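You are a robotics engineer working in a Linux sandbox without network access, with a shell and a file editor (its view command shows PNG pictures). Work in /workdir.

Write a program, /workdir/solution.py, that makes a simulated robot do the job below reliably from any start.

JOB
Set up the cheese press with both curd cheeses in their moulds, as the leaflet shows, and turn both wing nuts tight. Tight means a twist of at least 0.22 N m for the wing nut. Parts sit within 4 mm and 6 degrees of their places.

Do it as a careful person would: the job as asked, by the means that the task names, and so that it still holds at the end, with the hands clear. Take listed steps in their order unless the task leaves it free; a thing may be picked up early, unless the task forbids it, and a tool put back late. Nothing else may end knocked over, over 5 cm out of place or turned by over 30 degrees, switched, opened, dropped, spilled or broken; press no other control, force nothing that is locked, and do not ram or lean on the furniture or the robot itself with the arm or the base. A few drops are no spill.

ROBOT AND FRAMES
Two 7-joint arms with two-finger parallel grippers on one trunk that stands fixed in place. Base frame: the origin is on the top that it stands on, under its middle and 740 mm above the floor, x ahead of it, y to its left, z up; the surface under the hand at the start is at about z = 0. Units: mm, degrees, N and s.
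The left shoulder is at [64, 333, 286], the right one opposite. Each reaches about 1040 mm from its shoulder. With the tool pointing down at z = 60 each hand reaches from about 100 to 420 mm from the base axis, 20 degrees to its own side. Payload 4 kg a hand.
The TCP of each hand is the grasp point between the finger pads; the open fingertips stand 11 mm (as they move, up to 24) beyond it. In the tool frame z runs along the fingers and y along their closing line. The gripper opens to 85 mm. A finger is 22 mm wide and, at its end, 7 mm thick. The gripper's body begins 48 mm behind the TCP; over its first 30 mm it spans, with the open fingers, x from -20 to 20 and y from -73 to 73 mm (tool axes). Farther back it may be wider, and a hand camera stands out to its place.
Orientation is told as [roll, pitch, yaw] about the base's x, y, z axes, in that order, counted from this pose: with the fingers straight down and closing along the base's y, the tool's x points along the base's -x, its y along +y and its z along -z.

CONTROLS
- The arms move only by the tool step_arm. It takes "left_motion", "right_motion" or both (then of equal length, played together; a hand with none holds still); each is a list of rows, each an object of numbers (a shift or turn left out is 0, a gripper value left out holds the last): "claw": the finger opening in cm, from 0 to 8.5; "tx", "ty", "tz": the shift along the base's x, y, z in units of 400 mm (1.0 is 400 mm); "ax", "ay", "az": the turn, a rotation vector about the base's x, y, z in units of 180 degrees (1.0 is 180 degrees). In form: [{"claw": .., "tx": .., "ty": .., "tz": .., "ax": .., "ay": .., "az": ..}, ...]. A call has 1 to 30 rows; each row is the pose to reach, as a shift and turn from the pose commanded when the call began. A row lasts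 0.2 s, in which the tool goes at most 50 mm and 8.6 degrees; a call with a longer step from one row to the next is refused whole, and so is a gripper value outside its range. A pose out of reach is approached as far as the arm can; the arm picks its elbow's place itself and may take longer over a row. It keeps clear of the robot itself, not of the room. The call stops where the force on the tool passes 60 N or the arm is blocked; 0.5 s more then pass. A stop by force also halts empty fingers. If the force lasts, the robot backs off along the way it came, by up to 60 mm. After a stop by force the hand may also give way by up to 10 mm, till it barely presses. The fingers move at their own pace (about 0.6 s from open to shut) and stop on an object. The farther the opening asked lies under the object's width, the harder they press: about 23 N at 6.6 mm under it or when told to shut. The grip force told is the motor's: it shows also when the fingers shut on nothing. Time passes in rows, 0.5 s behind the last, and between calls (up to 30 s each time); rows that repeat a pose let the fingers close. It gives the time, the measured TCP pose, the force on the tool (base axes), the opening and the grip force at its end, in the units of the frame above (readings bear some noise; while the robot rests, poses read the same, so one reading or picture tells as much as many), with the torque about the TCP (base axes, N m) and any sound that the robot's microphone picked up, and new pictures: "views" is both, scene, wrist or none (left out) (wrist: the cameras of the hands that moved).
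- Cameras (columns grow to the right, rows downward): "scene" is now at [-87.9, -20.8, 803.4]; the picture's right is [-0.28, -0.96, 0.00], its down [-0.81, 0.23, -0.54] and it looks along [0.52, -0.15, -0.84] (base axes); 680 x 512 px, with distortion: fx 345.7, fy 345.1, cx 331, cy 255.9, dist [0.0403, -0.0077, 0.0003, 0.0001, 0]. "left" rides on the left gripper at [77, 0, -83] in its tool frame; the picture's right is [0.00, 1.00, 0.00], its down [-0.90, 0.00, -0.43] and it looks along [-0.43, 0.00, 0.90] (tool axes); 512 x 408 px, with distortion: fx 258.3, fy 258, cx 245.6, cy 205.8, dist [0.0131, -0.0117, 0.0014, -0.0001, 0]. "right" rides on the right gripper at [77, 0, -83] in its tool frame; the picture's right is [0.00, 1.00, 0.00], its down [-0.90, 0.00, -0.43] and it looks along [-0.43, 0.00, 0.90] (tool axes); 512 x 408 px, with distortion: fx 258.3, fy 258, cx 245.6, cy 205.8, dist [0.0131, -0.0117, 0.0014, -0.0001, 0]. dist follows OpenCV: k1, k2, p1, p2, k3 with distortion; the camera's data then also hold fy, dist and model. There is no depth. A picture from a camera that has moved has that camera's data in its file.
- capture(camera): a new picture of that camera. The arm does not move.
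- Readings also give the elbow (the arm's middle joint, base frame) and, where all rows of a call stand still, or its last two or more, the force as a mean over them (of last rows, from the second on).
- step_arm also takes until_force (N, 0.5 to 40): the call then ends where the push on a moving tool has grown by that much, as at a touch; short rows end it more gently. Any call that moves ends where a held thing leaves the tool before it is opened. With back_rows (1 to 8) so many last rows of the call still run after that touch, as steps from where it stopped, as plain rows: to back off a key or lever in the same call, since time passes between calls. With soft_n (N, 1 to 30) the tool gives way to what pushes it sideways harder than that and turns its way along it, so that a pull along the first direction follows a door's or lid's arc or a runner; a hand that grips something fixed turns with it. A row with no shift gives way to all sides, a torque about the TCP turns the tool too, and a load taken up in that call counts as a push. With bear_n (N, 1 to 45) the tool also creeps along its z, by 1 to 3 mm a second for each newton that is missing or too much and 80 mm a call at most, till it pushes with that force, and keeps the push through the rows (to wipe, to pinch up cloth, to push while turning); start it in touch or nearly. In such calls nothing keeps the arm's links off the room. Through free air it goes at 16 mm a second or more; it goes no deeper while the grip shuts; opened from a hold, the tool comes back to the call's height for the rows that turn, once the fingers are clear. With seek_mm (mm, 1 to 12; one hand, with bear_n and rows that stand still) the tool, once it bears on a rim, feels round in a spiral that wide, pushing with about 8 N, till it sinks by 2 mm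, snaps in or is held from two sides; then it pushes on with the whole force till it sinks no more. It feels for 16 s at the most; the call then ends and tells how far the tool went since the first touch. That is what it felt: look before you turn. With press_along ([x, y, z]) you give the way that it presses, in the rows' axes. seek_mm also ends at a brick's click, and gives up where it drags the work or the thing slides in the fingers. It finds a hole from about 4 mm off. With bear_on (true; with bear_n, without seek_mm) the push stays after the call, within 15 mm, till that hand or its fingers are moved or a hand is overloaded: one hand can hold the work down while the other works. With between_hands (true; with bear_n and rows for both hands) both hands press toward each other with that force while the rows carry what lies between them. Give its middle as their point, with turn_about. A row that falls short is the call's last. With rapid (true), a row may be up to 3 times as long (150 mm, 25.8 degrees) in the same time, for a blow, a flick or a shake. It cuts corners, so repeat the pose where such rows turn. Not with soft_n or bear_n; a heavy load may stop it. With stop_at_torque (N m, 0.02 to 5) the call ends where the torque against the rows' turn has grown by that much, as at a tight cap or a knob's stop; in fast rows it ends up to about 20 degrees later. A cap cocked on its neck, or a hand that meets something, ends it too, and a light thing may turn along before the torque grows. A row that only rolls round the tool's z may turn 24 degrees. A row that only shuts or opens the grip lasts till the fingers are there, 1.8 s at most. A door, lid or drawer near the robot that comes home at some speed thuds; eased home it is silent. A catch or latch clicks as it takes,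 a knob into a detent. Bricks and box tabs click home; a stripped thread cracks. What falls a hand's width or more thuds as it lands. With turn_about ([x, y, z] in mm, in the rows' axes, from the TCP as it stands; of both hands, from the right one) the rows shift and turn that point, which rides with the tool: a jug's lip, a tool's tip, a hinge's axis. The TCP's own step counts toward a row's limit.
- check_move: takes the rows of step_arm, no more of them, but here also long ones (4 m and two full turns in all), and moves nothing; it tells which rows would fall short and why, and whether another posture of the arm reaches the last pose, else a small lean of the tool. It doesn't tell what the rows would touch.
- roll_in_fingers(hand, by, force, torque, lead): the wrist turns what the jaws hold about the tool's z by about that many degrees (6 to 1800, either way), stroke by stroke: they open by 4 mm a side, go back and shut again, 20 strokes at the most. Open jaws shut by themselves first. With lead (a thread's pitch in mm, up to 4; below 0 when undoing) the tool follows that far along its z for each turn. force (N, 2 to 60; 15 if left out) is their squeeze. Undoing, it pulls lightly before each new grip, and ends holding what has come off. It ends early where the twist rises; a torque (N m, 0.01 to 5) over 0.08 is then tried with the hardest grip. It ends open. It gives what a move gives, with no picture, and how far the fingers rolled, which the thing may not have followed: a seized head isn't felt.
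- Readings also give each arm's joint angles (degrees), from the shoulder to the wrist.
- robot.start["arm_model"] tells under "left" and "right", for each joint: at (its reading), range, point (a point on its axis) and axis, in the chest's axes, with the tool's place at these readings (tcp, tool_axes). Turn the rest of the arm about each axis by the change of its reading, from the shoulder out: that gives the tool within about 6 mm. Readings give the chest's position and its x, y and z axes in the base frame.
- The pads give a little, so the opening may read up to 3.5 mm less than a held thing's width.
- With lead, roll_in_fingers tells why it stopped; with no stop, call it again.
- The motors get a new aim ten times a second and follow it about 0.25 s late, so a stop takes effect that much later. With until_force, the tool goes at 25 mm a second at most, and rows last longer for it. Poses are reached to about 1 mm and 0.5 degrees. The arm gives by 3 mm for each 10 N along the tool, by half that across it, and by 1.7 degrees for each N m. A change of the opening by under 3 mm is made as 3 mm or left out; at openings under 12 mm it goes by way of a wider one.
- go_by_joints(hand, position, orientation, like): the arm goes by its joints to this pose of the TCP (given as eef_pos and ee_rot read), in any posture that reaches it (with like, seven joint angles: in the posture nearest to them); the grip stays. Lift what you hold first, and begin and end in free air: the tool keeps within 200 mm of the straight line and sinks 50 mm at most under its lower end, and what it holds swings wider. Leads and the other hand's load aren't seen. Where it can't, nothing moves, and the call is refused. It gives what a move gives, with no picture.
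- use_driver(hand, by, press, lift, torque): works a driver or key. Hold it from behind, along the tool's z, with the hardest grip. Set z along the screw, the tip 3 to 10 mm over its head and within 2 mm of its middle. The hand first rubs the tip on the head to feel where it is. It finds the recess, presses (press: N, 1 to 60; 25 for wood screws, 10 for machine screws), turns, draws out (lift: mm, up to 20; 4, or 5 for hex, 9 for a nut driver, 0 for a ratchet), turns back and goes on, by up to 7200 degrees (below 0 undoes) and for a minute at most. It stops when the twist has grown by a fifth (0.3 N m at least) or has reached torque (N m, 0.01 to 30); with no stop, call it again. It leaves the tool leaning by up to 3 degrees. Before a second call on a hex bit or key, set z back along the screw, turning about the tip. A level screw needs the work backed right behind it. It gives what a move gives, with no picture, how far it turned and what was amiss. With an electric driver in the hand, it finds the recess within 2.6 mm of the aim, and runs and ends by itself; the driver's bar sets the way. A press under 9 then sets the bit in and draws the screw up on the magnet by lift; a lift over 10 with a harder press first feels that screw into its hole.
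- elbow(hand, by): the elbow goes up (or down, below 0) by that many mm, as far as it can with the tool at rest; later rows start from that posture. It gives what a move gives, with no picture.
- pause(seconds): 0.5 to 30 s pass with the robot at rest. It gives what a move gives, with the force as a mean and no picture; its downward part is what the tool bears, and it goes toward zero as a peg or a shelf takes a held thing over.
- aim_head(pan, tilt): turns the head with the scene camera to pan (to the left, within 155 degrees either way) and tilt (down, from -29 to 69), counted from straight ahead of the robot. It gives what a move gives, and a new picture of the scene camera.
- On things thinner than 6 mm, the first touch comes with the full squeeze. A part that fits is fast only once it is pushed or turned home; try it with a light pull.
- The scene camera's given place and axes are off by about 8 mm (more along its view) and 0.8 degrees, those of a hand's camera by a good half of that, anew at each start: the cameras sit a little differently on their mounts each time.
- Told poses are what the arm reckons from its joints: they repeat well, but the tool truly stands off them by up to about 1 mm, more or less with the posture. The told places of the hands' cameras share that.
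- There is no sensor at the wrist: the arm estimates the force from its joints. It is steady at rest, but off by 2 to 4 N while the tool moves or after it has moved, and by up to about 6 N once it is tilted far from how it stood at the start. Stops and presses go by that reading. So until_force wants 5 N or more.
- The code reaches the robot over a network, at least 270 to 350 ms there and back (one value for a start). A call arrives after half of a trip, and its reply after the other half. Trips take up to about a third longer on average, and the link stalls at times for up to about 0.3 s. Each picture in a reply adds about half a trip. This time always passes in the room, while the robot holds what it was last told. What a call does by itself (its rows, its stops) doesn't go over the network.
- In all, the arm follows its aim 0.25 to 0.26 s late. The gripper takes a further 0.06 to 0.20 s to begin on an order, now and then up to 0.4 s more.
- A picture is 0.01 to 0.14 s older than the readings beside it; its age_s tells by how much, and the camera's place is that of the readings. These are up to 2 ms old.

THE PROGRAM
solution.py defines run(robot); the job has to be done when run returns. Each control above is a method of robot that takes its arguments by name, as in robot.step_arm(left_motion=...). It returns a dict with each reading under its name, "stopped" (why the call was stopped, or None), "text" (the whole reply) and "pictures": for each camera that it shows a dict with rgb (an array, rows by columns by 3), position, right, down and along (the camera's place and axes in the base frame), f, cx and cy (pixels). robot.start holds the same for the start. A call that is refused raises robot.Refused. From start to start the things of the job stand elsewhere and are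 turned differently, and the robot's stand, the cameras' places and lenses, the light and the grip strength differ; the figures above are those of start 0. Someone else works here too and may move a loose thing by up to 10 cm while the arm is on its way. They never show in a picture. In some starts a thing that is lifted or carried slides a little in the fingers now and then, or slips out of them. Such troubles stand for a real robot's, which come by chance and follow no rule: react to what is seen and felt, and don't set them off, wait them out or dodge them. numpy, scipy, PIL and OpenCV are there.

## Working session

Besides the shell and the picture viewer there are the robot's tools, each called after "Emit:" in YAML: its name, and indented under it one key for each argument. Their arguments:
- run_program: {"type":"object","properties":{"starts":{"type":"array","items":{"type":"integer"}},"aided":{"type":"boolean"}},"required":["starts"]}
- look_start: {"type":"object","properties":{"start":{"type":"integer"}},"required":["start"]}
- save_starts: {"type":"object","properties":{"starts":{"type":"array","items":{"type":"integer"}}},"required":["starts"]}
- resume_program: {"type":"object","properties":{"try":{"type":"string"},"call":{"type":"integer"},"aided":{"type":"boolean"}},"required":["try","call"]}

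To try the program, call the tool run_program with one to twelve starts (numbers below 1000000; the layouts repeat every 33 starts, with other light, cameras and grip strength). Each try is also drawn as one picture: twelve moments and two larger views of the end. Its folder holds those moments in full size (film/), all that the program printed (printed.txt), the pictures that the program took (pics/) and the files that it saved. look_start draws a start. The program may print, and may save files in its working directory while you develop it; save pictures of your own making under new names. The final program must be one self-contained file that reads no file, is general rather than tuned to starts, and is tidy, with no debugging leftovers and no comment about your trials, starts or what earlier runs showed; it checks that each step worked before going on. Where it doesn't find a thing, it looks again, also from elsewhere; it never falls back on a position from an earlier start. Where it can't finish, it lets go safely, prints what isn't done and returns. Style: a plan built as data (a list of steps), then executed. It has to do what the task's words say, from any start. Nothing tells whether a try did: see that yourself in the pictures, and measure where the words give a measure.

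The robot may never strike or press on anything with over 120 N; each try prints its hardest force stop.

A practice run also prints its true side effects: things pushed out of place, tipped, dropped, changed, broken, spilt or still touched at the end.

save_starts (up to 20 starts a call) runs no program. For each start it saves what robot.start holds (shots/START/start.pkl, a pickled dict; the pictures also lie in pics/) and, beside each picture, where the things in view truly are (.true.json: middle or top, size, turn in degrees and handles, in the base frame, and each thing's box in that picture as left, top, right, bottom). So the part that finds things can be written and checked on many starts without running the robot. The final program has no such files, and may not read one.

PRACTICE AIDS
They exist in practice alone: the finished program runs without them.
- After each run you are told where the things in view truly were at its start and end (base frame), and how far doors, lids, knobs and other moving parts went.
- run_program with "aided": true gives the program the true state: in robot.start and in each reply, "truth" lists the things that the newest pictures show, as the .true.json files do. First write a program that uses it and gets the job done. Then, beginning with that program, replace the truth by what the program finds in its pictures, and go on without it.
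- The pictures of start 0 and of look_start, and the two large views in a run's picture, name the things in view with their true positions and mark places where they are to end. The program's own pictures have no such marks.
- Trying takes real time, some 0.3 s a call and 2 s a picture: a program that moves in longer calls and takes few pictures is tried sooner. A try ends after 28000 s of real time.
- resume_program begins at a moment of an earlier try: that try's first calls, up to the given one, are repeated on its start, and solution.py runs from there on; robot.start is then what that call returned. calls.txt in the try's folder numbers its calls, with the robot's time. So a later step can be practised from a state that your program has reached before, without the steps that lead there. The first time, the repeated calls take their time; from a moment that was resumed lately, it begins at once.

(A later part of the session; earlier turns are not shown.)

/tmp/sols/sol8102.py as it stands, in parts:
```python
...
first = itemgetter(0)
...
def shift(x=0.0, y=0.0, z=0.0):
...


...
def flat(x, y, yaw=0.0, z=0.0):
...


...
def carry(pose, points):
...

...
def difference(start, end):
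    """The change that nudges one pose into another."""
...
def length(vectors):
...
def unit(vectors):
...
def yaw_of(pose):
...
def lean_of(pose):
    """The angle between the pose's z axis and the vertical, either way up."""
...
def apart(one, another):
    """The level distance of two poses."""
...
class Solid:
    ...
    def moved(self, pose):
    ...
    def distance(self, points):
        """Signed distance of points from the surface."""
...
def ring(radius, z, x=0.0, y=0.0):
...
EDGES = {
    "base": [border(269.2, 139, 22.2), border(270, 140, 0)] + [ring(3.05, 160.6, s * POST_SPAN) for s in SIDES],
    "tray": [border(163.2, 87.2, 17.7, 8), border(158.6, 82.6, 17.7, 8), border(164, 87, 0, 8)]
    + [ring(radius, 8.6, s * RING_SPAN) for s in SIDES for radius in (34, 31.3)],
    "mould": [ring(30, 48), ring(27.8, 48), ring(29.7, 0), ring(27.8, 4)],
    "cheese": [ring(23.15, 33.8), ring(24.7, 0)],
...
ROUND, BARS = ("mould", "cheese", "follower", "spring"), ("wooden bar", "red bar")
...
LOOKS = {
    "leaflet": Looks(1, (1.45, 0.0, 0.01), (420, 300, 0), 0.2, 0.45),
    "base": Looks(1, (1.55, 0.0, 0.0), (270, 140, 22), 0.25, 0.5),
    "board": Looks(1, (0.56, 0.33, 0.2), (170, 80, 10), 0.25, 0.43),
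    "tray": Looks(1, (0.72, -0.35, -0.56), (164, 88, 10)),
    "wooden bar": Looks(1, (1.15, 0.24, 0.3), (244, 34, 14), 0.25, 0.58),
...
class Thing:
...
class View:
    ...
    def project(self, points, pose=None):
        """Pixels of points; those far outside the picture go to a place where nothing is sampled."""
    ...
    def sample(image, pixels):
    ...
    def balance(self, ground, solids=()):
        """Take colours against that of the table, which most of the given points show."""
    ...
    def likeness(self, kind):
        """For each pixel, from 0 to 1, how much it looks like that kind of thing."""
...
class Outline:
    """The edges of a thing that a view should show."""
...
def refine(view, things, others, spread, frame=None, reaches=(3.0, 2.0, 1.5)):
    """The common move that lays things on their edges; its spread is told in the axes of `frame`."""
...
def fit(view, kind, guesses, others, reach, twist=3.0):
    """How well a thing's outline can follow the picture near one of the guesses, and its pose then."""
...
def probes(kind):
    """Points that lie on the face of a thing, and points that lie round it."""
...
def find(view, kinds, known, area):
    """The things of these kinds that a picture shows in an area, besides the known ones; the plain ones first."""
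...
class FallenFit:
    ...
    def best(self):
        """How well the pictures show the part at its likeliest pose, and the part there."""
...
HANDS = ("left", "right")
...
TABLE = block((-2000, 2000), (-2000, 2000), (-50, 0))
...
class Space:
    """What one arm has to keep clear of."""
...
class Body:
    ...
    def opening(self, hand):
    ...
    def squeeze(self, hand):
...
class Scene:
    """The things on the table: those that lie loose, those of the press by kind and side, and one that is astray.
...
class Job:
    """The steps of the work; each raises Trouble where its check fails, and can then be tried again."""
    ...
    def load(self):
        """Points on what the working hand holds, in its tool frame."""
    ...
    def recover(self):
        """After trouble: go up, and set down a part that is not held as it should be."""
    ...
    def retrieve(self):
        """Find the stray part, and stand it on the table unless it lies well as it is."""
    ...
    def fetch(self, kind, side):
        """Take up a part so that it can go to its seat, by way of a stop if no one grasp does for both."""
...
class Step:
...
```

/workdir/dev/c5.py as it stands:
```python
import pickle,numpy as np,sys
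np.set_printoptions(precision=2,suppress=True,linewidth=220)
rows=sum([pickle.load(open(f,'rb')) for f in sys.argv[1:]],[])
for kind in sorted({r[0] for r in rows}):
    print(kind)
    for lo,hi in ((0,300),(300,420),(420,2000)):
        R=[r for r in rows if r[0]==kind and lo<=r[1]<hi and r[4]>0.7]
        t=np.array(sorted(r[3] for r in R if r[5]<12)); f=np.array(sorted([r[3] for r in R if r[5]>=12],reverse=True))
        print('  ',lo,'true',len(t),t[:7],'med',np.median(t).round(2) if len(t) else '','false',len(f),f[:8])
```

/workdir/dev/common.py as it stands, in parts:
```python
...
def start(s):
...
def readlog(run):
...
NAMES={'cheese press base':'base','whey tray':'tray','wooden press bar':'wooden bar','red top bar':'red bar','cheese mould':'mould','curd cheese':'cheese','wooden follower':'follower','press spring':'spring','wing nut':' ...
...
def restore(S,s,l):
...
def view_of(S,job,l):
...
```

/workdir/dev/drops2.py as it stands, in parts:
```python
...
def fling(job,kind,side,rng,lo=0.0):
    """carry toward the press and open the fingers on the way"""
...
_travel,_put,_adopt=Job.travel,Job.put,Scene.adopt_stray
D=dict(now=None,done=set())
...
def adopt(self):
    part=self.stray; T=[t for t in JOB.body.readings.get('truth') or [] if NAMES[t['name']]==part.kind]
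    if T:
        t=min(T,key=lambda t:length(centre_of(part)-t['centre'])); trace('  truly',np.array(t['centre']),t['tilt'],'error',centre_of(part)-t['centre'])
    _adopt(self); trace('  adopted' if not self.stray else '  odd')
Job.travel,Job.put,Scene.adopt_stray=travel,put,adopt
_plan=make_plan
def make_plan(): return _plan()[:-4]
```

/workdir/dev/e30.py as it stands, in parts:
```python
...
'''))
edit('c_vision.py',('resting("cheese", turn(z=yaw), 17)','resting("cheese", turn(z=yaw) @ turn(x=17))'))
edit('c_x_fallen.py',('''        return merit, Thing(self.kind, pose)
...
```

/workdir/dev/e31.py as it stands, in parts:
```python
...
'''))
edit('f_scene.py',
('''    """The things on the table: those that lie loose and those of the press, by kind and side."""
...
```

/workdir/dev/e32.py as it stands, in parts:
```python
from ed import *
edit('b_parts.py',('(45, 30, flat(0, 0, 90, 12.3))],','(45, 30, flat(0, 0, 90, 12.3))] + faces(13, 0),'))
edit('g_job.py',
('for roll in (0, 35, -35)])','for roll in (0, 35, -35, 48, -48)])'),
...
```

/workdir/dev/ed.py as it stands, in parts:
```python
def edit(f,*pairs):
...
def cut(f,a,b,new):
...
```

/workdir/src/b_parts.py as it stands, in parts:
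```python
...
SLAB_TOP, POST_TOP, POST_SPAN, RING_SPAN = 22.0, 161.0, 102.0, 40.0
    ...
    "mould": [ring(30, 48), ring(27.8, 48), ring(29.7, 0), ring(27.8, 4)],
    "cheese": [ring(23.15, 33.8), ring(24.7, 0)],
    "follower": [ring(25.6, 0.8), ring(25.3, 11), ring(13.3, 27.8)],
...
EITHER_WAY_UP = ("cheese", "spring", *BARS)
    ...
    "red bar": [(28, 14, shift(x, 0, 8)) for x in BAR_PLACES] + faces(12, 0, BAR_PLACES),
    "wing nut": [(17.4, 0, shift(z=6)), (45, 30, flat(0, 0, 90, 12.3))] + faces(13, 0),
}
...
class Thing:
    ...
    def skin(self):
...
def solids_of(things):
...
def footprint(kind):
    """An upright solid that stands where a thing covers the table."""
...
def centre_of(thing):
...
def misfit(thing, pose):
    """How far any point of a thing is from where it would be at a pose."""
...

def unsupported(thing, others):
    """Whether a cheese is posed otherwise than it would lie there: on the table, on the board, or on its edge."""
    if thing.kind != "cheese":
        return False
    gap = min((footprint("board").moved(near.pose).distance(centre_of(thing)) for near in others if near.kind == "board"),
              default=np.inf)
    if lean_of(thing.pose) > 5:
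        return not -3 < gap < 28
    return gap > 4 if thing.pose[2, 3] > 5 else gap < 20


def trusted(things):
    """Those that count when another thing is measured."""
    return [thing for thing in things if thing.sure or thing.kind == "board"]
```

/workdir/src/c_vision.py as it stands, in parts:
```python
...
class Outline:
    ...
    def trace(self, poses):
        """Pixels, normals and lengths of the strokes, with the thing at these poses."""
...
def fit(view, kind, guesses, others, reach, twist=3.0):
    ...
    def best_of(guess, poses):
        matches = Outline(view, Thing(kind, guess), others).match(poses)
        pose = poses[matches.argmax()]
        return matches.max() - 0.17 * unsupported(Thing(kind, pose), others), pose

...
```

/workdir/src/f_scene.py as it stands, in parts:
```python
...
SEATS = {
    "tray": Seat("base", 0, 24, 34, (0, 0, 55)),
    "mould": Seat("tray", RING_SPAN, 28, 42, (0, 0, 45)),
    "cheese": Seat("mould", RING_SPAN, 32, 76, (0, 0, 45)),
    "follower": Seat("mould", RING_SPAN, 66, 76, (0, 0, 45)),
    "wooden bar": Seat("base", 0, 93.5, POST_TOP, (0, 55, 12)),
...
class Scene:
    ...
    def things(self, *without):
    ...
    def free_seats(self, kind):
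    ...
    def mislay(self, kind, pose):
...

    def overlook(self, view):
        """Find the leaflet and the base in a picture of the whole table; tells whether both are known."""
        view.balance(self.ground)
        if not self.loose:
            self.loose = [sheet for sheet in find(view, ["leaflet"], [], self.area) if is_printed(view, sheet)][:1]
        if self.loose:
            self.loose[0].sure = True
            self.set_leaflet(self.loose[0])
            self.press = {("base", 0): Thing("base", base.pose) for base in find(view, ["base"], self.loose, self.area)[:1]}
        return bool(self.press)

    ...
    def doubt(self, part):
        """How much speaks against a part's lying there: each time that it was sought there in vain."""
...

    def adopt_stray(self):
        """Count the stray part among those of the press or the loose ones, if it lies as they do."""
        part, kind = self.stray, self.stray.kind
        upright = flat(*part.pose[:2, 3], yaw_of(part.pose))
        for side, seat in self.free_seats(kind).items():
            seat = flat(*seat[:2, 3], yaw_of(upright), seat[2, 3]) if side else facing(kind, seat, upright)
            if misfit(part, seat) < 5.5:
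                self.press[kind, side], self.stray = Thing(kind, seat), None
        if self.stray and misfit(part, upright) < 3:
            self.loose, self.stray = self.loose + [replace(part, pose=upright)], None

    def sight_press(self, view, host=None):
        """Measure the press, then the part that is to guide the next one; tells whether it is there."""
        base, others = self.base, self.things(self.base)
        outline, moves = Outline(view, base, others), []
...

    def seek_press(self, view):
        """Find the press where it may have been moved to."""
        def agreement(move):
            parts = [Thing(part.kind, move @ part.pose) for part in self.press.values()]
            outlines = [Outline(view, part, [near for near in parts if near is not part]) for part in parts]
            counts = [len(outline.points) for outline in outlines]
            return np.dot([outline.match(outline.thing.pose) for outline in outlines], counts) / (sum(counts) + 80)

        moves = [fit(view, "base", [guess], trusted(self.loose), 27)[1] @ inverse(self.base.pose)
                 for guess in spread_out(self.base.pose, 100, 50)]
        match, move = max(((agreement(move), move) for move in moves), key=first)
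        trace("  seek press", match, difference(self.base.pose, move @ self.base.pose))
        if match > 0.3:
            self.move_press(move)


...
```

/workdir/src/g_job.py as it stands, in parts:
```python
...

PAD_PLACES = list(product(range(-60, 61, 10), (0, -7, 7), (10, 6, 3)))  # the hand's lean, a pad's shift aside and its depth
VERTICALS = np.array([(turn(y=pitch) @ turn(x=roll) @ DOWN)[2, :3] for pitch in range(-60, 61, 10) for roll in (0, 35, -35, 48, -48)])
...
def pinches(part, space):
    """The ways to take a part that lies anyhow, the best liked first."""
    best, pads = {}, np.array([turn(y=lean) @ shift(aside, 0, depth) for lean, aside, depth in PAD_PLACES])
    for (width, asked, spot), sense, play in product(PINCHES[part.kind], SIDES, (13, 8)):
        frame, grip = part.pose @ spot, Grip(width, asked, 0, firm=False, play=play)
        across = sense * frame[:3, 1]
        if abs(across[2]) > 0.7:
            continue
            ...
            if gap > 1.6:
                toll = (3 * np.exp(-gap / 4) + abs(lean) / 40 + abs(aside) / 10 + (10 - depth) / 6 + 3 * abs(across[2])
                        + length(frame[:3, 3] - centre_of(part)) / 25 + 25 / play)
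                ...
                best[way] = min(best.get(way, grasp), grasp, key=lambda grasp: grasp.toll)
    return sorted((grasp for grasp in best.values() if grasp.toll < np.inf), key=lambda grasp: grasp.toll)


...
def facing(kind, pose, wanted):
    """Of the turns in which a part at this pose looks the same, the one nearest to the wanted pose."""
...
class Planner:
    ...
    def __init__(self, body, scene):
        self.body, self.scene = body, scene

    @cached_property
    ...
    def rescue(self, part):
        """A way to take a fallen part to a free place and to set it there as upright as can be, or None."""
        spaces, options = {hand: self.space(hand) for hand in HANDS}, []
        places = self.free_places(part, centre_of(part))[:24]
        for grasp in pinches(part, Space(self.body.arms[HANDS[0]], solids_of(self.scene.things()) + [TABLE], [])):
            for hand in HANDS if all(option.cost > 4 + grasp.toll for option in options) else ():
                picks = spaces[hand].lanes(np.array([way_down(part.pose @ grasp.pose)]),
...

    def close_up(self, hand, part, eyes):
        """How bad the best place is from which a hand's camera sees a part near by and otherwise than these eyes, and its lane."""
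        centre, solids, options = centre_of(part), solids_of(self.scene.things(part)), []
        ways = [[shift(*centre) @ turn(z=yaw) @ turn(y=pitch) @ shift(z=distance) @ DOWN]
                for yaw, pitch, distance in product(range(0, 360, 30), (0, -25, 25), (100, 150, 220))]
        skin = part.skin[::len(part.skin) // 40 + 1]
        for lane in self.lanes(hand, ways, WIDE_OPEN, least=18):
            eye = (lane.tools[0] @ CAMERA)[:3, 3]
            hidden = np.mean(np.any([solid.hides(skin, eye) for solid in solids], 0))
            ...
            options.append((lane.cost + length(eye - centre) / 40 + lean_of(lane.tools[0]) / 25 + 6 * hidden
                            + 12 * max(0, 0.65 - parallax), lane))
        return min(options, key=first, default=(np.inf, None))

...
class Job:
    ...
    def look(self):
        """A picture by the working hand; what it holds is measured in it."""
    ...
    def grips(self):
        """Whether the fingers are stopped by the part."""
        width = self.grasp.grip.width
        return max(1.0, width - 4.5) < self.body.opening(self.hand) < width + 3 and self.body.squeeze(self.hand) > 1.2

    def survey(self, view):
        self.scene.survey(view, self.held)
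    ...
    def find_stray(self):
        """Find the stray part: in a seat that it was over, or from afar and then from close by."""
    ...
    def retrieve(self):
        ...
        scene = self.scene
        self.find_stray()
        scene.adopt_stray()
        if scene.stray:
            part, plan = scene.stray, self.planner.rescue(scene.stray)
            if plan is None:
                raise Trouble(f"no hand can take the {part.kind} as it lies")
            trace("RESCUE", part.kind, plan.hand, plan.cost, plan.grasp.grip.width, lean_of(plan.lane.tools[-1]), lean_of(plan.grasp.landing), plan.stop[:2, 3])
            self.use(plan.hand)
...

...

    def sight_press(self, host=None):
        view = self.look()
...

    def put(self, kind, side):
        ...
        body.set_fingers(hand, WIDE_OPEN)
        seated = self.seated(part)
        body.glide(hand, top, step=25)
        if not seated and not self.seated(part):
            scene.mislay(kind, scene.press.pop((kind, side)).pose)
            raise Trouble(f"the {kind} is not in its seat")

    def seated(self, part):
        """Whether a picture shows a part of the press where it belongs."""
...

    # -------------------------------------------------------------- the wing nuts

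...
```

View /workdir/v/c32.png

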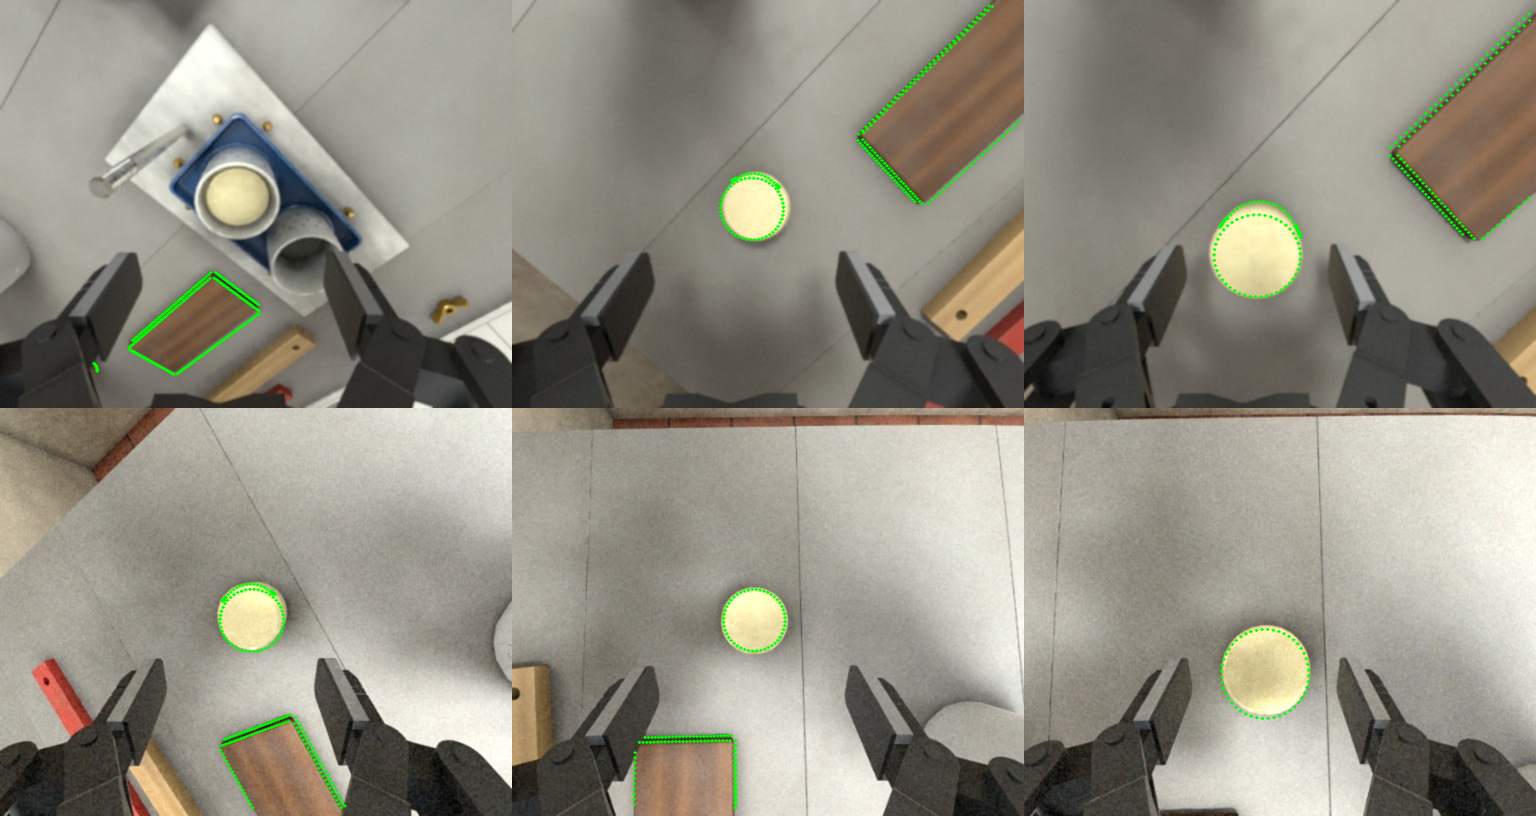

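```bash
cd /workdir/dev; cat > c34.py <<'EOF'
# cheese model variants: errors of close sightings, and the margin of the true height
from common import *; from load import load; import sys,glob
np.set_printoptions(precision=2,suppress=True,linewidth=200)
S=load(); C=[]
for run in sorted(os.listdir('../runs')):
    if run[:3] not in('015','017'): continue
    s=int(run.split('start')[1]); L=readlog(run)
    for l in L[8:]:
        if l['held'] or not l['truth']: continue
        T=[t for t in l['truth'] if t['name']=='curd cheese' and t['tilt']<2 and t['centre'][2]<30 and S.length(np.array(l['pic']['position'])-t['centre'])<260]
        if T:
            job=restore(S,s,l); v=view_of(S,job,l); C.append((v,T[0]))
print(len(C))
base=list(S.EDGES['cheese'])
for name,E in dict(old=base,both=base+[S.ring(25.4,31)],wide=[S.ring(25.3,31.3),base[1]],mid=[S.ring(24.5,32.5),base[1]]).items():
    S.EDGES['cheese']=E; rows=[]
    for v,t in C:
        c=np.array(t['centre']); th=S.Thing('cheese',S.flat(*c[:2],0,c[2]-17))
        if S.Outline(v,th).share<0.8: continue
        out=[]
        for dz in (0,10,-10):
            way=c-v.eye; p=S.shift(*way/way[2]*dz)@th.pose
            u=S.unsupported; S.unsupported=lambda *a:0
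            m,pose=S.fit(v,'cheese',[p],[],4); S.unsupported=u; out.append((m,pose))
        rows.append(np.r_[out[0][0],out[0][0]-out[1][0],out[0][0]-out[2][0],S.length(out[0][1][:2,3]-c[:2])])
    print(name,len(rows)); print(np.percentile(rows,[0,10,50,90,100],axis=0).T)
EOF
python3 c34.py
```

```text
79
old 57
[[ 0.42  0.55  0.64  0.75  0.84]
 [-0.4  -0.02  0.13  0.29  0.39]
 [ 0.07  0.15  0.23  0.29  0.32]
 [ 0.09  0.55  1.13  2.18  2.85]]
both 57
[[0.52 0.56 0.69 0.74 0.87]
 [0.03 0.06 0.17 0.27 0.35]
 [0.04 0.12 0.18 0.24 0.29]
 [0.13 0.58 1.02 1.77 2.21]]
wide 57
[[ 0.39  0.55  0.68  0.77  0.91]
 [ 0.1   0.18  0.24  0.32  0.46]
 [-0.21 -0.02  0.11  0.22  0.39]
 [ 0.12  0.63  0.95  1.78  2.12]]
mid 57
[[ 0.4   0.53  0.65  0.74  0.9 ]
 [ 0.05  0.08  0.18  0.27  0.31]
 [-0.05  0.03  0.17  0.24  0.3 ]
 [ 0.1   0.58  1.22  1.86  3.94]]
```

```bash
cd /workdir/dev; cat > e33.py <<'EOF'
from ed import *
edit('b_parts.py',
('[ring(23.15, 33.8), ring(24.7, 0)]','[ring(23.15, 33.8), ring(25.4, 31), ring(24.7, 0)]'),
('(45, 30, flat(0, 0, 90, 12.3))]','(45, 0, flat(0, 0, 90, 12.3))]'))
cut('b_parts.py','def unsupported(thing, others):','def trusted(','''def unsupported(thing, others):
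    """How much speaks against a cheese's pose: it lies on the table, on the board, or on the board's edge."""
    if thing.kind != "cheese":
        return 0.0
    boards = [near for near in others if near.kind == "board"]
    gap = min((footprint("board").moved(board.pose).distance(centre_of(thing)) for board in boards), default=np.inf)
    fits = -3 < gap < 28 if lean_of(thing.pose) > 5 else gap < 4 if thing.pose[2, 3] > 5 else gap > 20
    return 0.0 if fits else 0.3 if any(board.sure for board in boards) else 0.17


''')
edit('c_vision.py',('0.17 * unsupported(','unsupported('))
edit('g_job.py',
('(0, -7, 7), (10, 6, 3)))','(0, -7, 7), (10, 7, 5, 3)))'),
('+ (10 - depth) / 6 +','+ ((10 - depth) / 3.5) ** 2 +'),
('''        for grasp in pinches(part, Space(self.body.arms[HANDS[0]], solids_of(self.scene.things()) + [TABLE], [])):
''','''        ways = pinches(part, Space(self.body.arms[HANDS[0]], solids_of(self.scene.things()) + [TABLE], []))
        for grasp in ways:
            grasp.toll += self.random.uniform(0, 30 * self.scene.doubt(part))
        for grasp in sorted(ways, key=lambda grasp: grasp.toll):
'''),
('''        """A way to take a fallen part to a free place and to set it there as upright as can be, or None."""
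''','''        """A way to take a fallen part to a free place and set it as upright as can be, or None; it varies after a miss."""
'''),
('''    """The ways to take a part that lies anyhow, the best liked first."""
''','''    """The ways to take a part that lies anyhow."""
'''),
('''    return sorted((grasp for grasp in best.values() if grasp.toll < np.inf), key=lambda grasp: grasp.toll)
''','''    return [grasp for grasp in best.values() if grasp.toll < np.inf]
'''),
('''        self.body, self.scene = body, scene
''','''        self.body, self.scene, self.random = body, scene, np.random.default_rng(0)
'''),
('''        """How bad the best place is from which a hand's camera sees a part near by and otherwise than these eyes, and its lane."""
''','''        """The cost and lane of the best close view of a part that differs from those of these eyes.

        Of a lying part with unlike ends, it is to show an end.
        """
'''),
('''        skin = part.skin[::len(part.skin) // 40 + 1]
''','''        skin = part.skin[::len(part.skin) // 40 + 1]
        ends = part.pose[:3, 2] * (part.kind not in EITHER_WAY_UP and lean_of(part.pose) > 45)
'''),
('''                            + 12 * max(0, 0.65 - parallax), lane))''','''                            + 12 * max(0, 0.65 - parallax) - 7 * abs(unit(eye - centre) @ ends), lane))'''),
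('''        width = self.grasp.grip.width
        return max(1.0, width - 4.5) < self.body.opening(self.hand) < width + 3 and self.body.squeeze(self.hand) > 1.2
''','''        width = self.grasp.grip.width
        least = max(1.0, width - 4.5 if self.grasp.known else 0.6 * width)
        return least < self.body.opening(self.hand) < width + 3 and self.body.squeeze(self.hand) > 1.2
'''),
('''        self.find_stray()
        scene.adopt_stray()
        if scene.stray:
''','''        self.find_stray()
        part, side = scene.stray, scene.adopt_stray()
        if side is not None and not self.seated(scene.press[part.kind, side]):
            scene.refuted.append(part)
            scene.unseat(part.kind, side)
        elif scene.stray:
'''),
('            part, plan = scene.stray, self.planner.rescue(scene.stray)\n','            plan = self.planner.rescue(part)\n'),
('scene.mislay(kind, scene.press.pop((kind, side)).pose)','scene.unseat(kind, side)'))
cut('f_scene.py','    def adopt_stray(self):','    def sight_press(','''    def adopt_stray(self):
        """Count the stray part among those of the press or the loose ones, if it lies as they do; gives its side if any."""
        part, kind = self.stray, self.stray.kind
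        upright = flat(*part.pose[:2, 3], yaw_of(part.pose))
        for side, seat in self.free_seats(kind).items():
            seat = flat(*seat[:2, 3], yaw_of(upright), seat[2, 3]) if side else facing(kind, seat, upright)
            if misfit(part, seat) < (11 if SEATS[kind].span == POST_SPAN else 5.5):
                self.press[kind, side], self.stray = Thing(kind, seat), None
                return side
        if misfit(part, upright) < 3:
            self.loose, self.stray = self.loose + [replace(part, pose=upright)], None
        return None

''')
edit('f_scene.py',('''    def overlook(self, view):''','''    def unseat(self, kind, side):
        self.mislay(kind, self.press.pop((kind, side)).pose)

    def overlook(self, view):'''))
edit('/workdir/dev/drops2.py',("_adopt(self); trace('  adopted' if not self.stray else '  odd')","side=_adopt(self); trace('  adopted' if not self.stray else '  odd',side); return side"))
EOF
python3 e33.py; cat > c35.py <<'EOF'
# seated(): true cases and empty seats
from common import *; from load import load; import sys,glob
np.set_printoptions(precision=2,suppress=True,linewidth=200)
S=load(); T={};F={}; NEXT={'tray':('mould',-1),'mould':('cheese',None),'cheese':('follower',None),'follower':('wooden bar',0),'wooden bar':('spring',-1),'spring':('red bar',0),'red bar':('wing nut',-1)}
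def test(job,l,part):
    out=[]; S.trace=lambda *a: out.append(a); job.body.robot.capture=lambda camera:{'pictures':{camera:l['pic']}}
    old=part.pose; ok=job.seated(part); part.pose=old; a=out[-1]; return np.r_[ok,a[2],a[3],S.length(a[4][:2]),a[4][2]]
for run in sorted(os.listdir('../runs')):
    if run[:3] not in sys.argv[1].split(','): continue
    s=int(run.split('start')[1]); L=readlog(run)
    for a,l in zip(L,L[1:]):
        new=[k for k in l['press'] if k not in a['press'] and k[0]!='base']
        if not new or l['held']: continue
        kind,side=new[0]; job=restore(S,s,l); sc=job.scene; r=test(job,l,sc.press[kind,side]); T.setdefault(kind,[]).append(r)
        if not r[0] or r[1]<0.4: print(run,l['readings']['time'],kind,r)
        cases=[(kind,1)] if side==-1 else []
        if kind in NEXT: cases.append((NEXT[kind][0],side if NEXT[kind][1] is None else NEXT[kind][1]))
        for k,sd in cases:
            p=S.Thing(k,sc.seat(k,sd)); v=view_of(S,job,l)
            if S.Outline(v,p,sc.things()).share<0.3: continue
            F.setdefault(k,[]).append(test(job,l,p))
for k in T:
    t,f=np.array(T[k]),np.array(F.get(k,[np.zeros(5)]))
    print(k,len(t),'pass',t[:,0].sum(),'match',np.sort(t[:,1])[:5],'colour',np.sort(t[:,2])[:3],'| false',len(f),'pass',f[:,0].sum(),'match',np.sort(f[:,1])[::-1][:4],'colour',np.sort(f[:,2])[::-1][:3])
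EOF
python3 c35.py 014,015,017
```

```text
015_start11 390.0 cheese [ 0.    0.85  0.83  3.5  -0.48]
015_start11 670.8 spring [ 1.    0.35  0.49  0.58 -0.04]
015_start23 750.1 spring [ 1.    0.24  0.42  1.29 -0.01]
015_start23 858.1 red bar [0.   0.28 0.63 1.24 0.2 ]
015_start25 596.2 spring [ 0.   -0.12  0.18  1.21  0.01]
015_start4 410.3 cheese [ 1.    0.26  0.2   0.62 -0.04]
015_start4 502.6 follower [ 0.    0.55  0.08  1.28 -0.18]
017_start41 1381.6 spring [1.   0.29 0.47 0.53 0.08]
017_start46 628.4 cheese [0. 0. 0. 0. 0.]
017_start46 676.5 follower [0. 0. 0. 0. 0.]
017_start52 1661.2 spring [1.   0.27 0.42 0.9  0.15]
017_start57 650.3 mould [0. 0. 0. 0. 0.]
tray 18 pass 18.0 match [0.61 0.62 0.69 0.73 0.75] colour [0.06 0.12 0.22] | false 1 pass 0.0 match [0.] colour [0.]
mould 35 pass 34.0 match [0.   0.61 0.62 0.68 0.68] colour [0.   0.03 0.04] | false 36 pass 0.0 match [0.29 0.26 0.24 0.24] colour [0.1  0.1  0.09]
cheese 32 pass 30.0 match [0.   0.26 0.6  0.62 0.63] colour [0.   0.2  0.47] | false 51 pass 0.0 match [0.57 0.52 0.5  0.47] colour [0.02 0.02 0.02]
follower 28 pass 26.0 match [0.   0.55 0.55 0.57 0.65] colour [0.   0.08 0.33] | false 44 pass 37.0 match [0.7  0.7  0.69 0.67] colour [0.38 0.33 0.32]
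wooden bar 13 pass 13.0 match [0.48 0.69 0.7  0.7  0.71] colour [0.64 0.68 0.8 ] | false 27 pass 0.0 match [0.15 0.14 0.11 0.08] colour [0.26 0.21 0.2 ]
spring 24 pass 23.0 match [-0.12  0.24  0.27  0.29  0.35] colour [0.18 0.42 0.42] | false 19 pass 0.0 match [0.1  0.03 0.02 0.  ] colour [0.22 0.12 0.12]
red bar 10 pass 9.0 match [0.28 0.58 0.64 0.65 0.65] colour [0.34 0.42 0.57] | false 24 pass 7.0 match [0.74 0.58 0.58 0.54] colour [0. 0. 0.]
wing nut 16 pass 16.0 match [0.42 0.43 0.49 0.5  0.5 ] colour [0.04 0.11 0.22] | false 10 pass 0.0 match [0.16 0.12 0.11 0.1 ] colour [0.01 0.01 0.  ]
```

```bash
cd /workdir/dev; cat > e34.py <<'EOF'
from ed import *
cut('g_job.py','    def seated(self, part):','    # -------------------------------------------------------------- the wing nuts','')
edit('g_job.py',
('not self.seated(scene.press[part.kind, side])','not scene.sight_seated(self.look(), scene.press[part.kind, side])'),
('seated = self.seated(part)','seated = scene.sight_seated(self.look(), part)'),
('not self.seated(part):','not scene.sight_seated(self.look(), part):'))
edit('f_scene.py',('''    def seek_press(self, view):''','''    def sight_seated(self, view, part):
        """Measure a part of the press; tells whether it is where it belongs, by its outline and by its colour."""
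        others, kind = self.things(part), part.kind
        pose = refine(view, [part], others, (2, 2, 1, 0.5, 0.5, 0.01 if kind in ROUND else 1), reaches=(5, 3, 2)) @ part.pose
        match, face = Outline(view, part, others).match(pose), view.project(carry(pose, probes(kind)[0]))
        view.balance(self.ground, solids_of(others))
        colour, cheesy = (view.sample(view.likeness(name).astype(np.float32), face).mean() for name in (kind, "cheese"))
        trace("  seated", kind, match, colour, difference(part.pose, pose), cheesy)
        if (match < 0.6 * LOOKS[kind].match or apart(pose, part.pose) > 3.5
                or kind in ("cheese", "follower", *BARS) and colour < max(0.15, cheesy)):
            return False
        part.pose = flat(*pose[:2, 3], yaw_of(pose), SEATS[kind].height)
        return True

    def seek_press(self, view):'''))
edit('/workdir/dev/c35.py',('ok=job.seated(part)','ok=job.scene.sight_seated(job.look(),part)'),('S.length(a[4][:2]),a[4][2]]','S.length(a[4][:2]),a[5]]'),
("'colour',np.sort(f[:,2])[::-1][:3])","'colour',np.sort(f[:,2])[::-1][:3],'lead',np.sort(t[:,2]-t[:,4])[:5],np.sort(f[:,2]-f[:,4])[::-1][:5])"))
EOF
python3 e34.py; python3 c35.py 013,014,015,017 | grep -v '^0'
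```

```text
tray 20 pass 20.0 match [0.61 0.62 0.69 0.73 0.75] colour [0.06 0.12 0.22] | false 1 pass 0.0 match [0.] colour [0.] lead [0.06 0.12 0.22 0.22 0.22] [0.]
mould 39 pass 38.0 match [0.   0.61 0.62 0.68 0.68] colour [0.   0.03 0.04] | false 40 pass 0.0 match [0.29 0.26 0.24 0.24] colour [0.1  0.1  0.09] lead [0.   0.03 0.03 0.03 0.03] [0.1  0.09 0.08 0.07 0.07]
cheese 36 pass 34.0 match [0.   0.26 0.6  0.62 0.63] colour [0.   0.2  0.47] | false 57 pass 0.0 match [0.57 0.52 0.5  0.47] colour [0.02 0.02 0.02] lead [0. 0. 0. 0. 0.] [0. 0. 0. 0. 0.]
follower 32 pass 29.0 match [0.   0.55 0.55 0.57 0.65] colour [0.   0.08 0.33] | false 50 pass 1.0 match [0.7  0.7  0.69 0.69] colour [0.38 0.33 0.32] lead [-0.35  0.    0.07  0.42  0.45] [ 0.12 -0.03 -0.07 -0.1  -0.1 ]
wooden bar 15 pass 15.0 match [0.48 0.64 0.69 0.7  0.7 ] colour [0.64 0.68 0.78] | false 31 pass 0.0 match [0.15 0.14 0.11 0.08] colour [0.26 0.21 0.2 ] lead [0.46 0.48 0.49 0.55 0.6 ] [0.18 0.18 0.16 0.16 0.14]
spring 28 pass 27.0 match [-0.12  0.24  0.27  0.29  0.35] colour [0.18 0.42 0.42] | false 23 pass 0.0 match [0.1  0.04 0.03 0.02] colour [0.22 0.21 0.12] lead [0.09 0.39 0.4  0.4  0.41] [0.04 0.03 0.02 0.01 0.01]
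red bar 12 pass 11.0 match [0.28 0.58 0.59 0.64 0.65] colour [0.34 0.42 0.43] | false 28 pass 0.0 match [0.74 0.58 0.58 0.55] colour [0. 0. 0.] lead [0.34 0.42 0.43 0.57 0.61] [-0.02 -0.03 -0.04 -0.04 -0.04]
wing nut 19 pass 19.0 match [0.42 0.43 0.49 0.5  0.5 ] colour [0.04 0.11 0.22] | false 12 pass 0.0 match [0.16 0.12 0.11 0.1 ] colour [0.01 0.01 0.  ] lead [-0.06  0.1   0.22  0.25  0.27] [-0.   -0.01 -0.01 -0.01 -0.01]
```

```bash
cd /workdir/dev; (OMP_NUM_THREADS=1 timeout 560 python3 c4.py /tmp/r1.pkl 017_start41 017_start46 015_start6 > /tmp/a.txt 2>&1 & OMP_NUM_THREADS=1 timeout 560 python3 c4.py /tmp/r2.pkl 017_start52 017_start57 015_start8 > /tmp/b.txt 2>&1; wait); cat /tmp/a.txt /tmp/b.txt; python3 c5.py /tmp/r1.pkl /tmp/r2.pkl | grep -A3 '^spring\|^wing\|^cheese'
```

```text
cheese
   0 true 71 [0.27 0.27 0.28 0.28 0.28 0.28 0.28] med 0.44 false 5 [0.16 0.12 0.1  0.08 0.03]
   300 true 31 [0.53 0.58 0.61 0.62 0.64 0.65 0.65] med 0.7 false 4 [0.56 0.55 0.17 0.06]
   420 true 28 [0.44 0.49 0.51 0.55 0.6  0.63 0.63] med 0.65 false 3 [0.61 0.61 0.29]
--
spring
   0 true 39 [0.33 0.33 0.34 0.35 0.36 0.38 0.42] med 0.5 false 61 [0.3  0.28 0.28 0.27 0.27 0.26 0.26 0.25]
   300 true 36 [0.25 0.25 0.26 0.27 0.27 0.27 0.3 ] med 0.38 false 46 [0.36 0.35 0.31 0.3  0.29 0.28 0.28 0.28]
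   420 true 20 [0.04 0.14 0.15 0.17 0.18 0.22 0.24] med 0.31 false 72 [0.33 0.32 0.31 0.28 0.28 0.28 0.28 0.27]
--
wing nut
   0 true 36 [0.23 0.51 0.55 0.56 0.58 0.59 0.6 ] med 0.63 false 60 [0.29 0.27 0.27 0.26 0.25 0.25 0.24 0.24]
   300 true 51 [0.42 0.43 0.47 0.47 0.48 0.5  0.51] med 0.59 false 74 [0.36 0.34 0.33 0.32 0.31 0.29 0.29 0.28]
   420 true 45 [0.25 0.31 0.31 0.31 0.32 0.32 0.33] med 0.44 false 68 [0.4  0.33 0.33 0.3  0.3  0.29 0.29 0.28]
```

```bash
cd /workdir/dev; grep -n '"spring": \[ring\|"wing nut": \[ring' -A1 ../src_before_fallen/b_parts.py | head; cat > c36.py <<'EOF'
# normal finder: variants of the spring's edges; best match per true spring and picture, and the false ones
from common import *; from load import load; import sys
np.set_printoptions(precision=2,suppress=True,linewidth=200)
S=load(); r=S.ring; kind='spring'
V=dict(new=S.EDGES['spring'],ends=[r(9.6,0.4),r(9.6,23.6),r(7.7,23.8)],top=[r(9.6,0.4),r(9.6,23.6)],three=[r(9.6,0.4),r(9.6,12),r(9.6,23.6),r(7.7,23.8)],mid=[r(8.8,0.4),r(8.8,23)])
rows={k:[] for k in V}
for run in sys.argv[2:]:
  s=int(run.split('start')[1]); L=readlog(run); last=None
  for i,l in enumerate(L):
    if i<8 and i%4!=3 or l['held'] or i>60 or ('spring',-1) in l['press']: continue
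    job=restore(S,s,l); job.body.mounts=L[-1]['mounts']; v=view_of(S,job,l); sc=job.scene
    if last is not None and S.length(v.eye-last)<30: continue
    last=v.eye
    known=[t for t in sc.things() if t.kind!=kind]; v.balance(sc.ground,S.solids_of(sc.things()))
    T=[np.array(t['centre']) for t in l['truth'] if NAMES[t['name']]==kind]
    for name,E in V.items():
        S.EDGES[kind]=E; cand=[]; S.trace=lambda *a: cand.append(a); S.find(v,[kind],known,sc.area); best={}
        for _,k,p,match,share in cand:
            if share<0.7: continue
            d=[S.length(c[:2]-p[:2]) for c in T]+[999]; j=int(np.argmin(d))
            if d[j]<14: best[j]=max(best.get(j,(0,)),(match,S.length(p-v.eye),d[j]))
            else: rows[name].append((0,match,S.length(p-v.eye),0))
        rows[name]+=[(1,*b) for b in best.values()]
pickle.dump(rows,open(sys.argv[1],'wb'))
EOF
(OMP_NUM_THREADS=1 timeout 560 python3 c36.py /tmp/s1.pkl 017_start41 017_start46 015_start6 015_start7 015_start11 014_start0 > /tmp/a.txt 2>&1 & OMP_NUM_THREADS=1 timeout 560 python3 c36.py /tmp/s2.pkl 017_start52 017_start57 015_start8 015_start4 015_start23 014_start5 > /tmp/b.txt 2>&1; wait); cat /tmp/a.txt /tmp/b.txt; python3 - <<'EOF'
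import pickle,numpy as np
np.set_printoptions(precision=2,suppress=True,linewidth=200)
A,B=[pickle.load(open(f'/tmp/s{i}.pkl','rb')) for i in (1,2)]
for k in A:
    r=np.array(A[k]+B[k])
    for lo,hi in ((0,300),(300,420),(420,2000)):
        q=r[(r[:,2]>=lo)&(r[:,2]<hi)]; t,f=q[q[:,0]==1],q[q[:,0]==0]
        print(k,lo,len(t),np.percentile(t[:,1],[0,10,25,50]),'err %.1f'%np.median(t[:,3]),'false',len(f),np.sort(f[:,1])[::-1][:6])
EOF
```

```text
63:    "spring": [ring(9.6, 23.6), ring(7.7, 23.8), ring(9.6, 0.8)],
64-    "red bar": [border(244, 28, 11.6), border(244, 28.4, 0)] + [ring(4.85, 11.6, s * POST_SPAN) for s in SIDES],
65:    "wing nut": [ring(8.6, 10.8), ring(3.95, 10.8), ring(8.6, 0)]
66-    + [strokes(*WING * (s, 1, 1) + (0, 2.25 * t, 0)) for s in SIDES for t in SIDES],
new 0 34 [0.28 0.37 0.45 0.49] err 1.5 false 62 [0.36 0.34 0.31 0.29 0.29 0.28]
new 300 33 [0.19 0.28 0.34 0.41] err 2.3 false 73 [0.35 0.33 0.31 0.31 0.29 0.28]
new 420 53 [0.13 0.19 0.23 0.32] err 2.3 false 113 [0.37 0.35 0.35 0.32 0.32 0.29]
ends 0 34 [0.28 0.34 0.41 0.48] err 1.4 false 66 [0.34 0.33 0.28 0.27 0.27 0.27]
ends 300 32 [0.14 0.27 0.35 0.44] err 1.9 false 79 [0.36 0.35 0.34 0.33 0.32 0.28]
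ends 420 51 [0.12 0.21 0.27 0.37] err 2.2 false 112 [0.35 0.33 0.32 0.32 0.32 0.31]
top 0 34 [0.25 0.31 0.39 0.47] err 1.5 false 66 [0.37 0.32 0.3  0.29 0.29 0.28]
top 300 33 [0.15 0.25 0.34 0.4 ] err 2.0 false 70 [0.36 0.34 0.34 0.31 0.29 0.29]
top 420 53 [0.1  0.19 0.25 0.34] err 2.1 false 108 [0.34 0.34 0.33 0.33 0.33 0.31]
three 0 34 [0.25 0.36 0.43 0.48] err 1.3 false 67 [0.34 0.33 0.28 0.27 0.26 0.26]
three 300 33 [0.13 0.29 0.33 0.42] err 1.9 false 75 [0.35 0.34 0.34 0.31 0.3  0.3 ]
three 420 51 [0.13 0.19 0.25 0.34] err 2.5 false 111 [0.34 0.33 0.32 0.3  0.3  0.3 ]
mid 0 34 [0.09 0.24 0.29 0.37] err 4.2 false 60 [0.44 0.43 0.41 0.38 0.37 0.37]
mid 300 33 [0.05 0.18 0.24 0.26] err 4.8 false 66 [0.68 0.52 0.49 0.47 0.46 0.45]
mid 420 53 [0.01 0.13 0.18 0.25] err 6.8 false 110 [0.59 0.55 0.52 0.52 0.52 0.51]
```

```bash
cd /workdir/dev; grep -h -B3 "closed" ../runs/017*/trace.txt ../runs/016*/trace.txt | grep "sight" | sed 's/wooden bar/wbar/; s/red bar/rbar/; s/wing nut/nut/' | awk '{a[$3]=a[$3]" "$4} END{for(k in a) print k, a[k]}' | python3 -c "
import sys
for l in sys.stdin: w=l.split(); print(w[0],sorted(w[1:])[:9],len(w)-1)"
python3 - <<'EOF'
s=open('drops2.py').read(); s=s[:s.index('_plan=make_plan')].replace("Job.travel,Job.put,Scene.adopt_stray=travel,put,adopt","Scene.adopt_stray=adopt")
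s+='''
def drill(job,kind,side):
    rng=D.setdefault('rng',np.random.default_rng(int(abs(job.body.robot.start['left_eef_pos'][0])*10)))
    if not D['now']:
        for _ in range(6):
            if not job.held: job.fetch(kind,side)
        D['now']=True; fling(job,kind,side,rng); job.recover()
    for _ in range(6):
        if job.scene.stray: job.retrieve()
    D['now']=None
_plan=make_plan
def make_plan(): return _plan()[:6]+[Step('drill '+k,drill,(k,1)) for k in ['wing nut']*6+['mould']*2+['spring']*2]
'''
open('drops3.py','w').write(s)
EOF
python3 load.py drops3
```

```text
nut ['0.52', '0.54', '0.54', '0.55', '0.56', '0.56', '0.59', '0.59', '0.60'] 19
cheese ['0.43', '0.47', '0.50', '0.52', '0.55', '0.56', '0.59', '0.61', '0.63'] 18
mould ['0.50', '0.54', '0.57', '0.57', '0.57', '0.59', '0.62', '0.63', '0.63'] 23
rbar ['0.51', '0.63', '0.76', '0.79', '0.80', '0.80', '0.83', '0.84', '0.84'] 9
follower ['0.43', '0.54', '0.54', '0.54', '0.56', '0.59', '0.59', '0.60', '0.61'] 18
wbar ['0.83', '0.84', '0.84', '0.85', '0.86', '0.86', '0.86', '0.87', '0.88'] 11
spring ['0.40', '0.43', '0.47', '0.48', '0.49', '0.50', '0.50', '0.55', '0.57'] 17
tray ['0.66', '0.67', '0.69', '0.71', '0.73', '0.75', '0.76', '0.76', '0.78'] 11
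```

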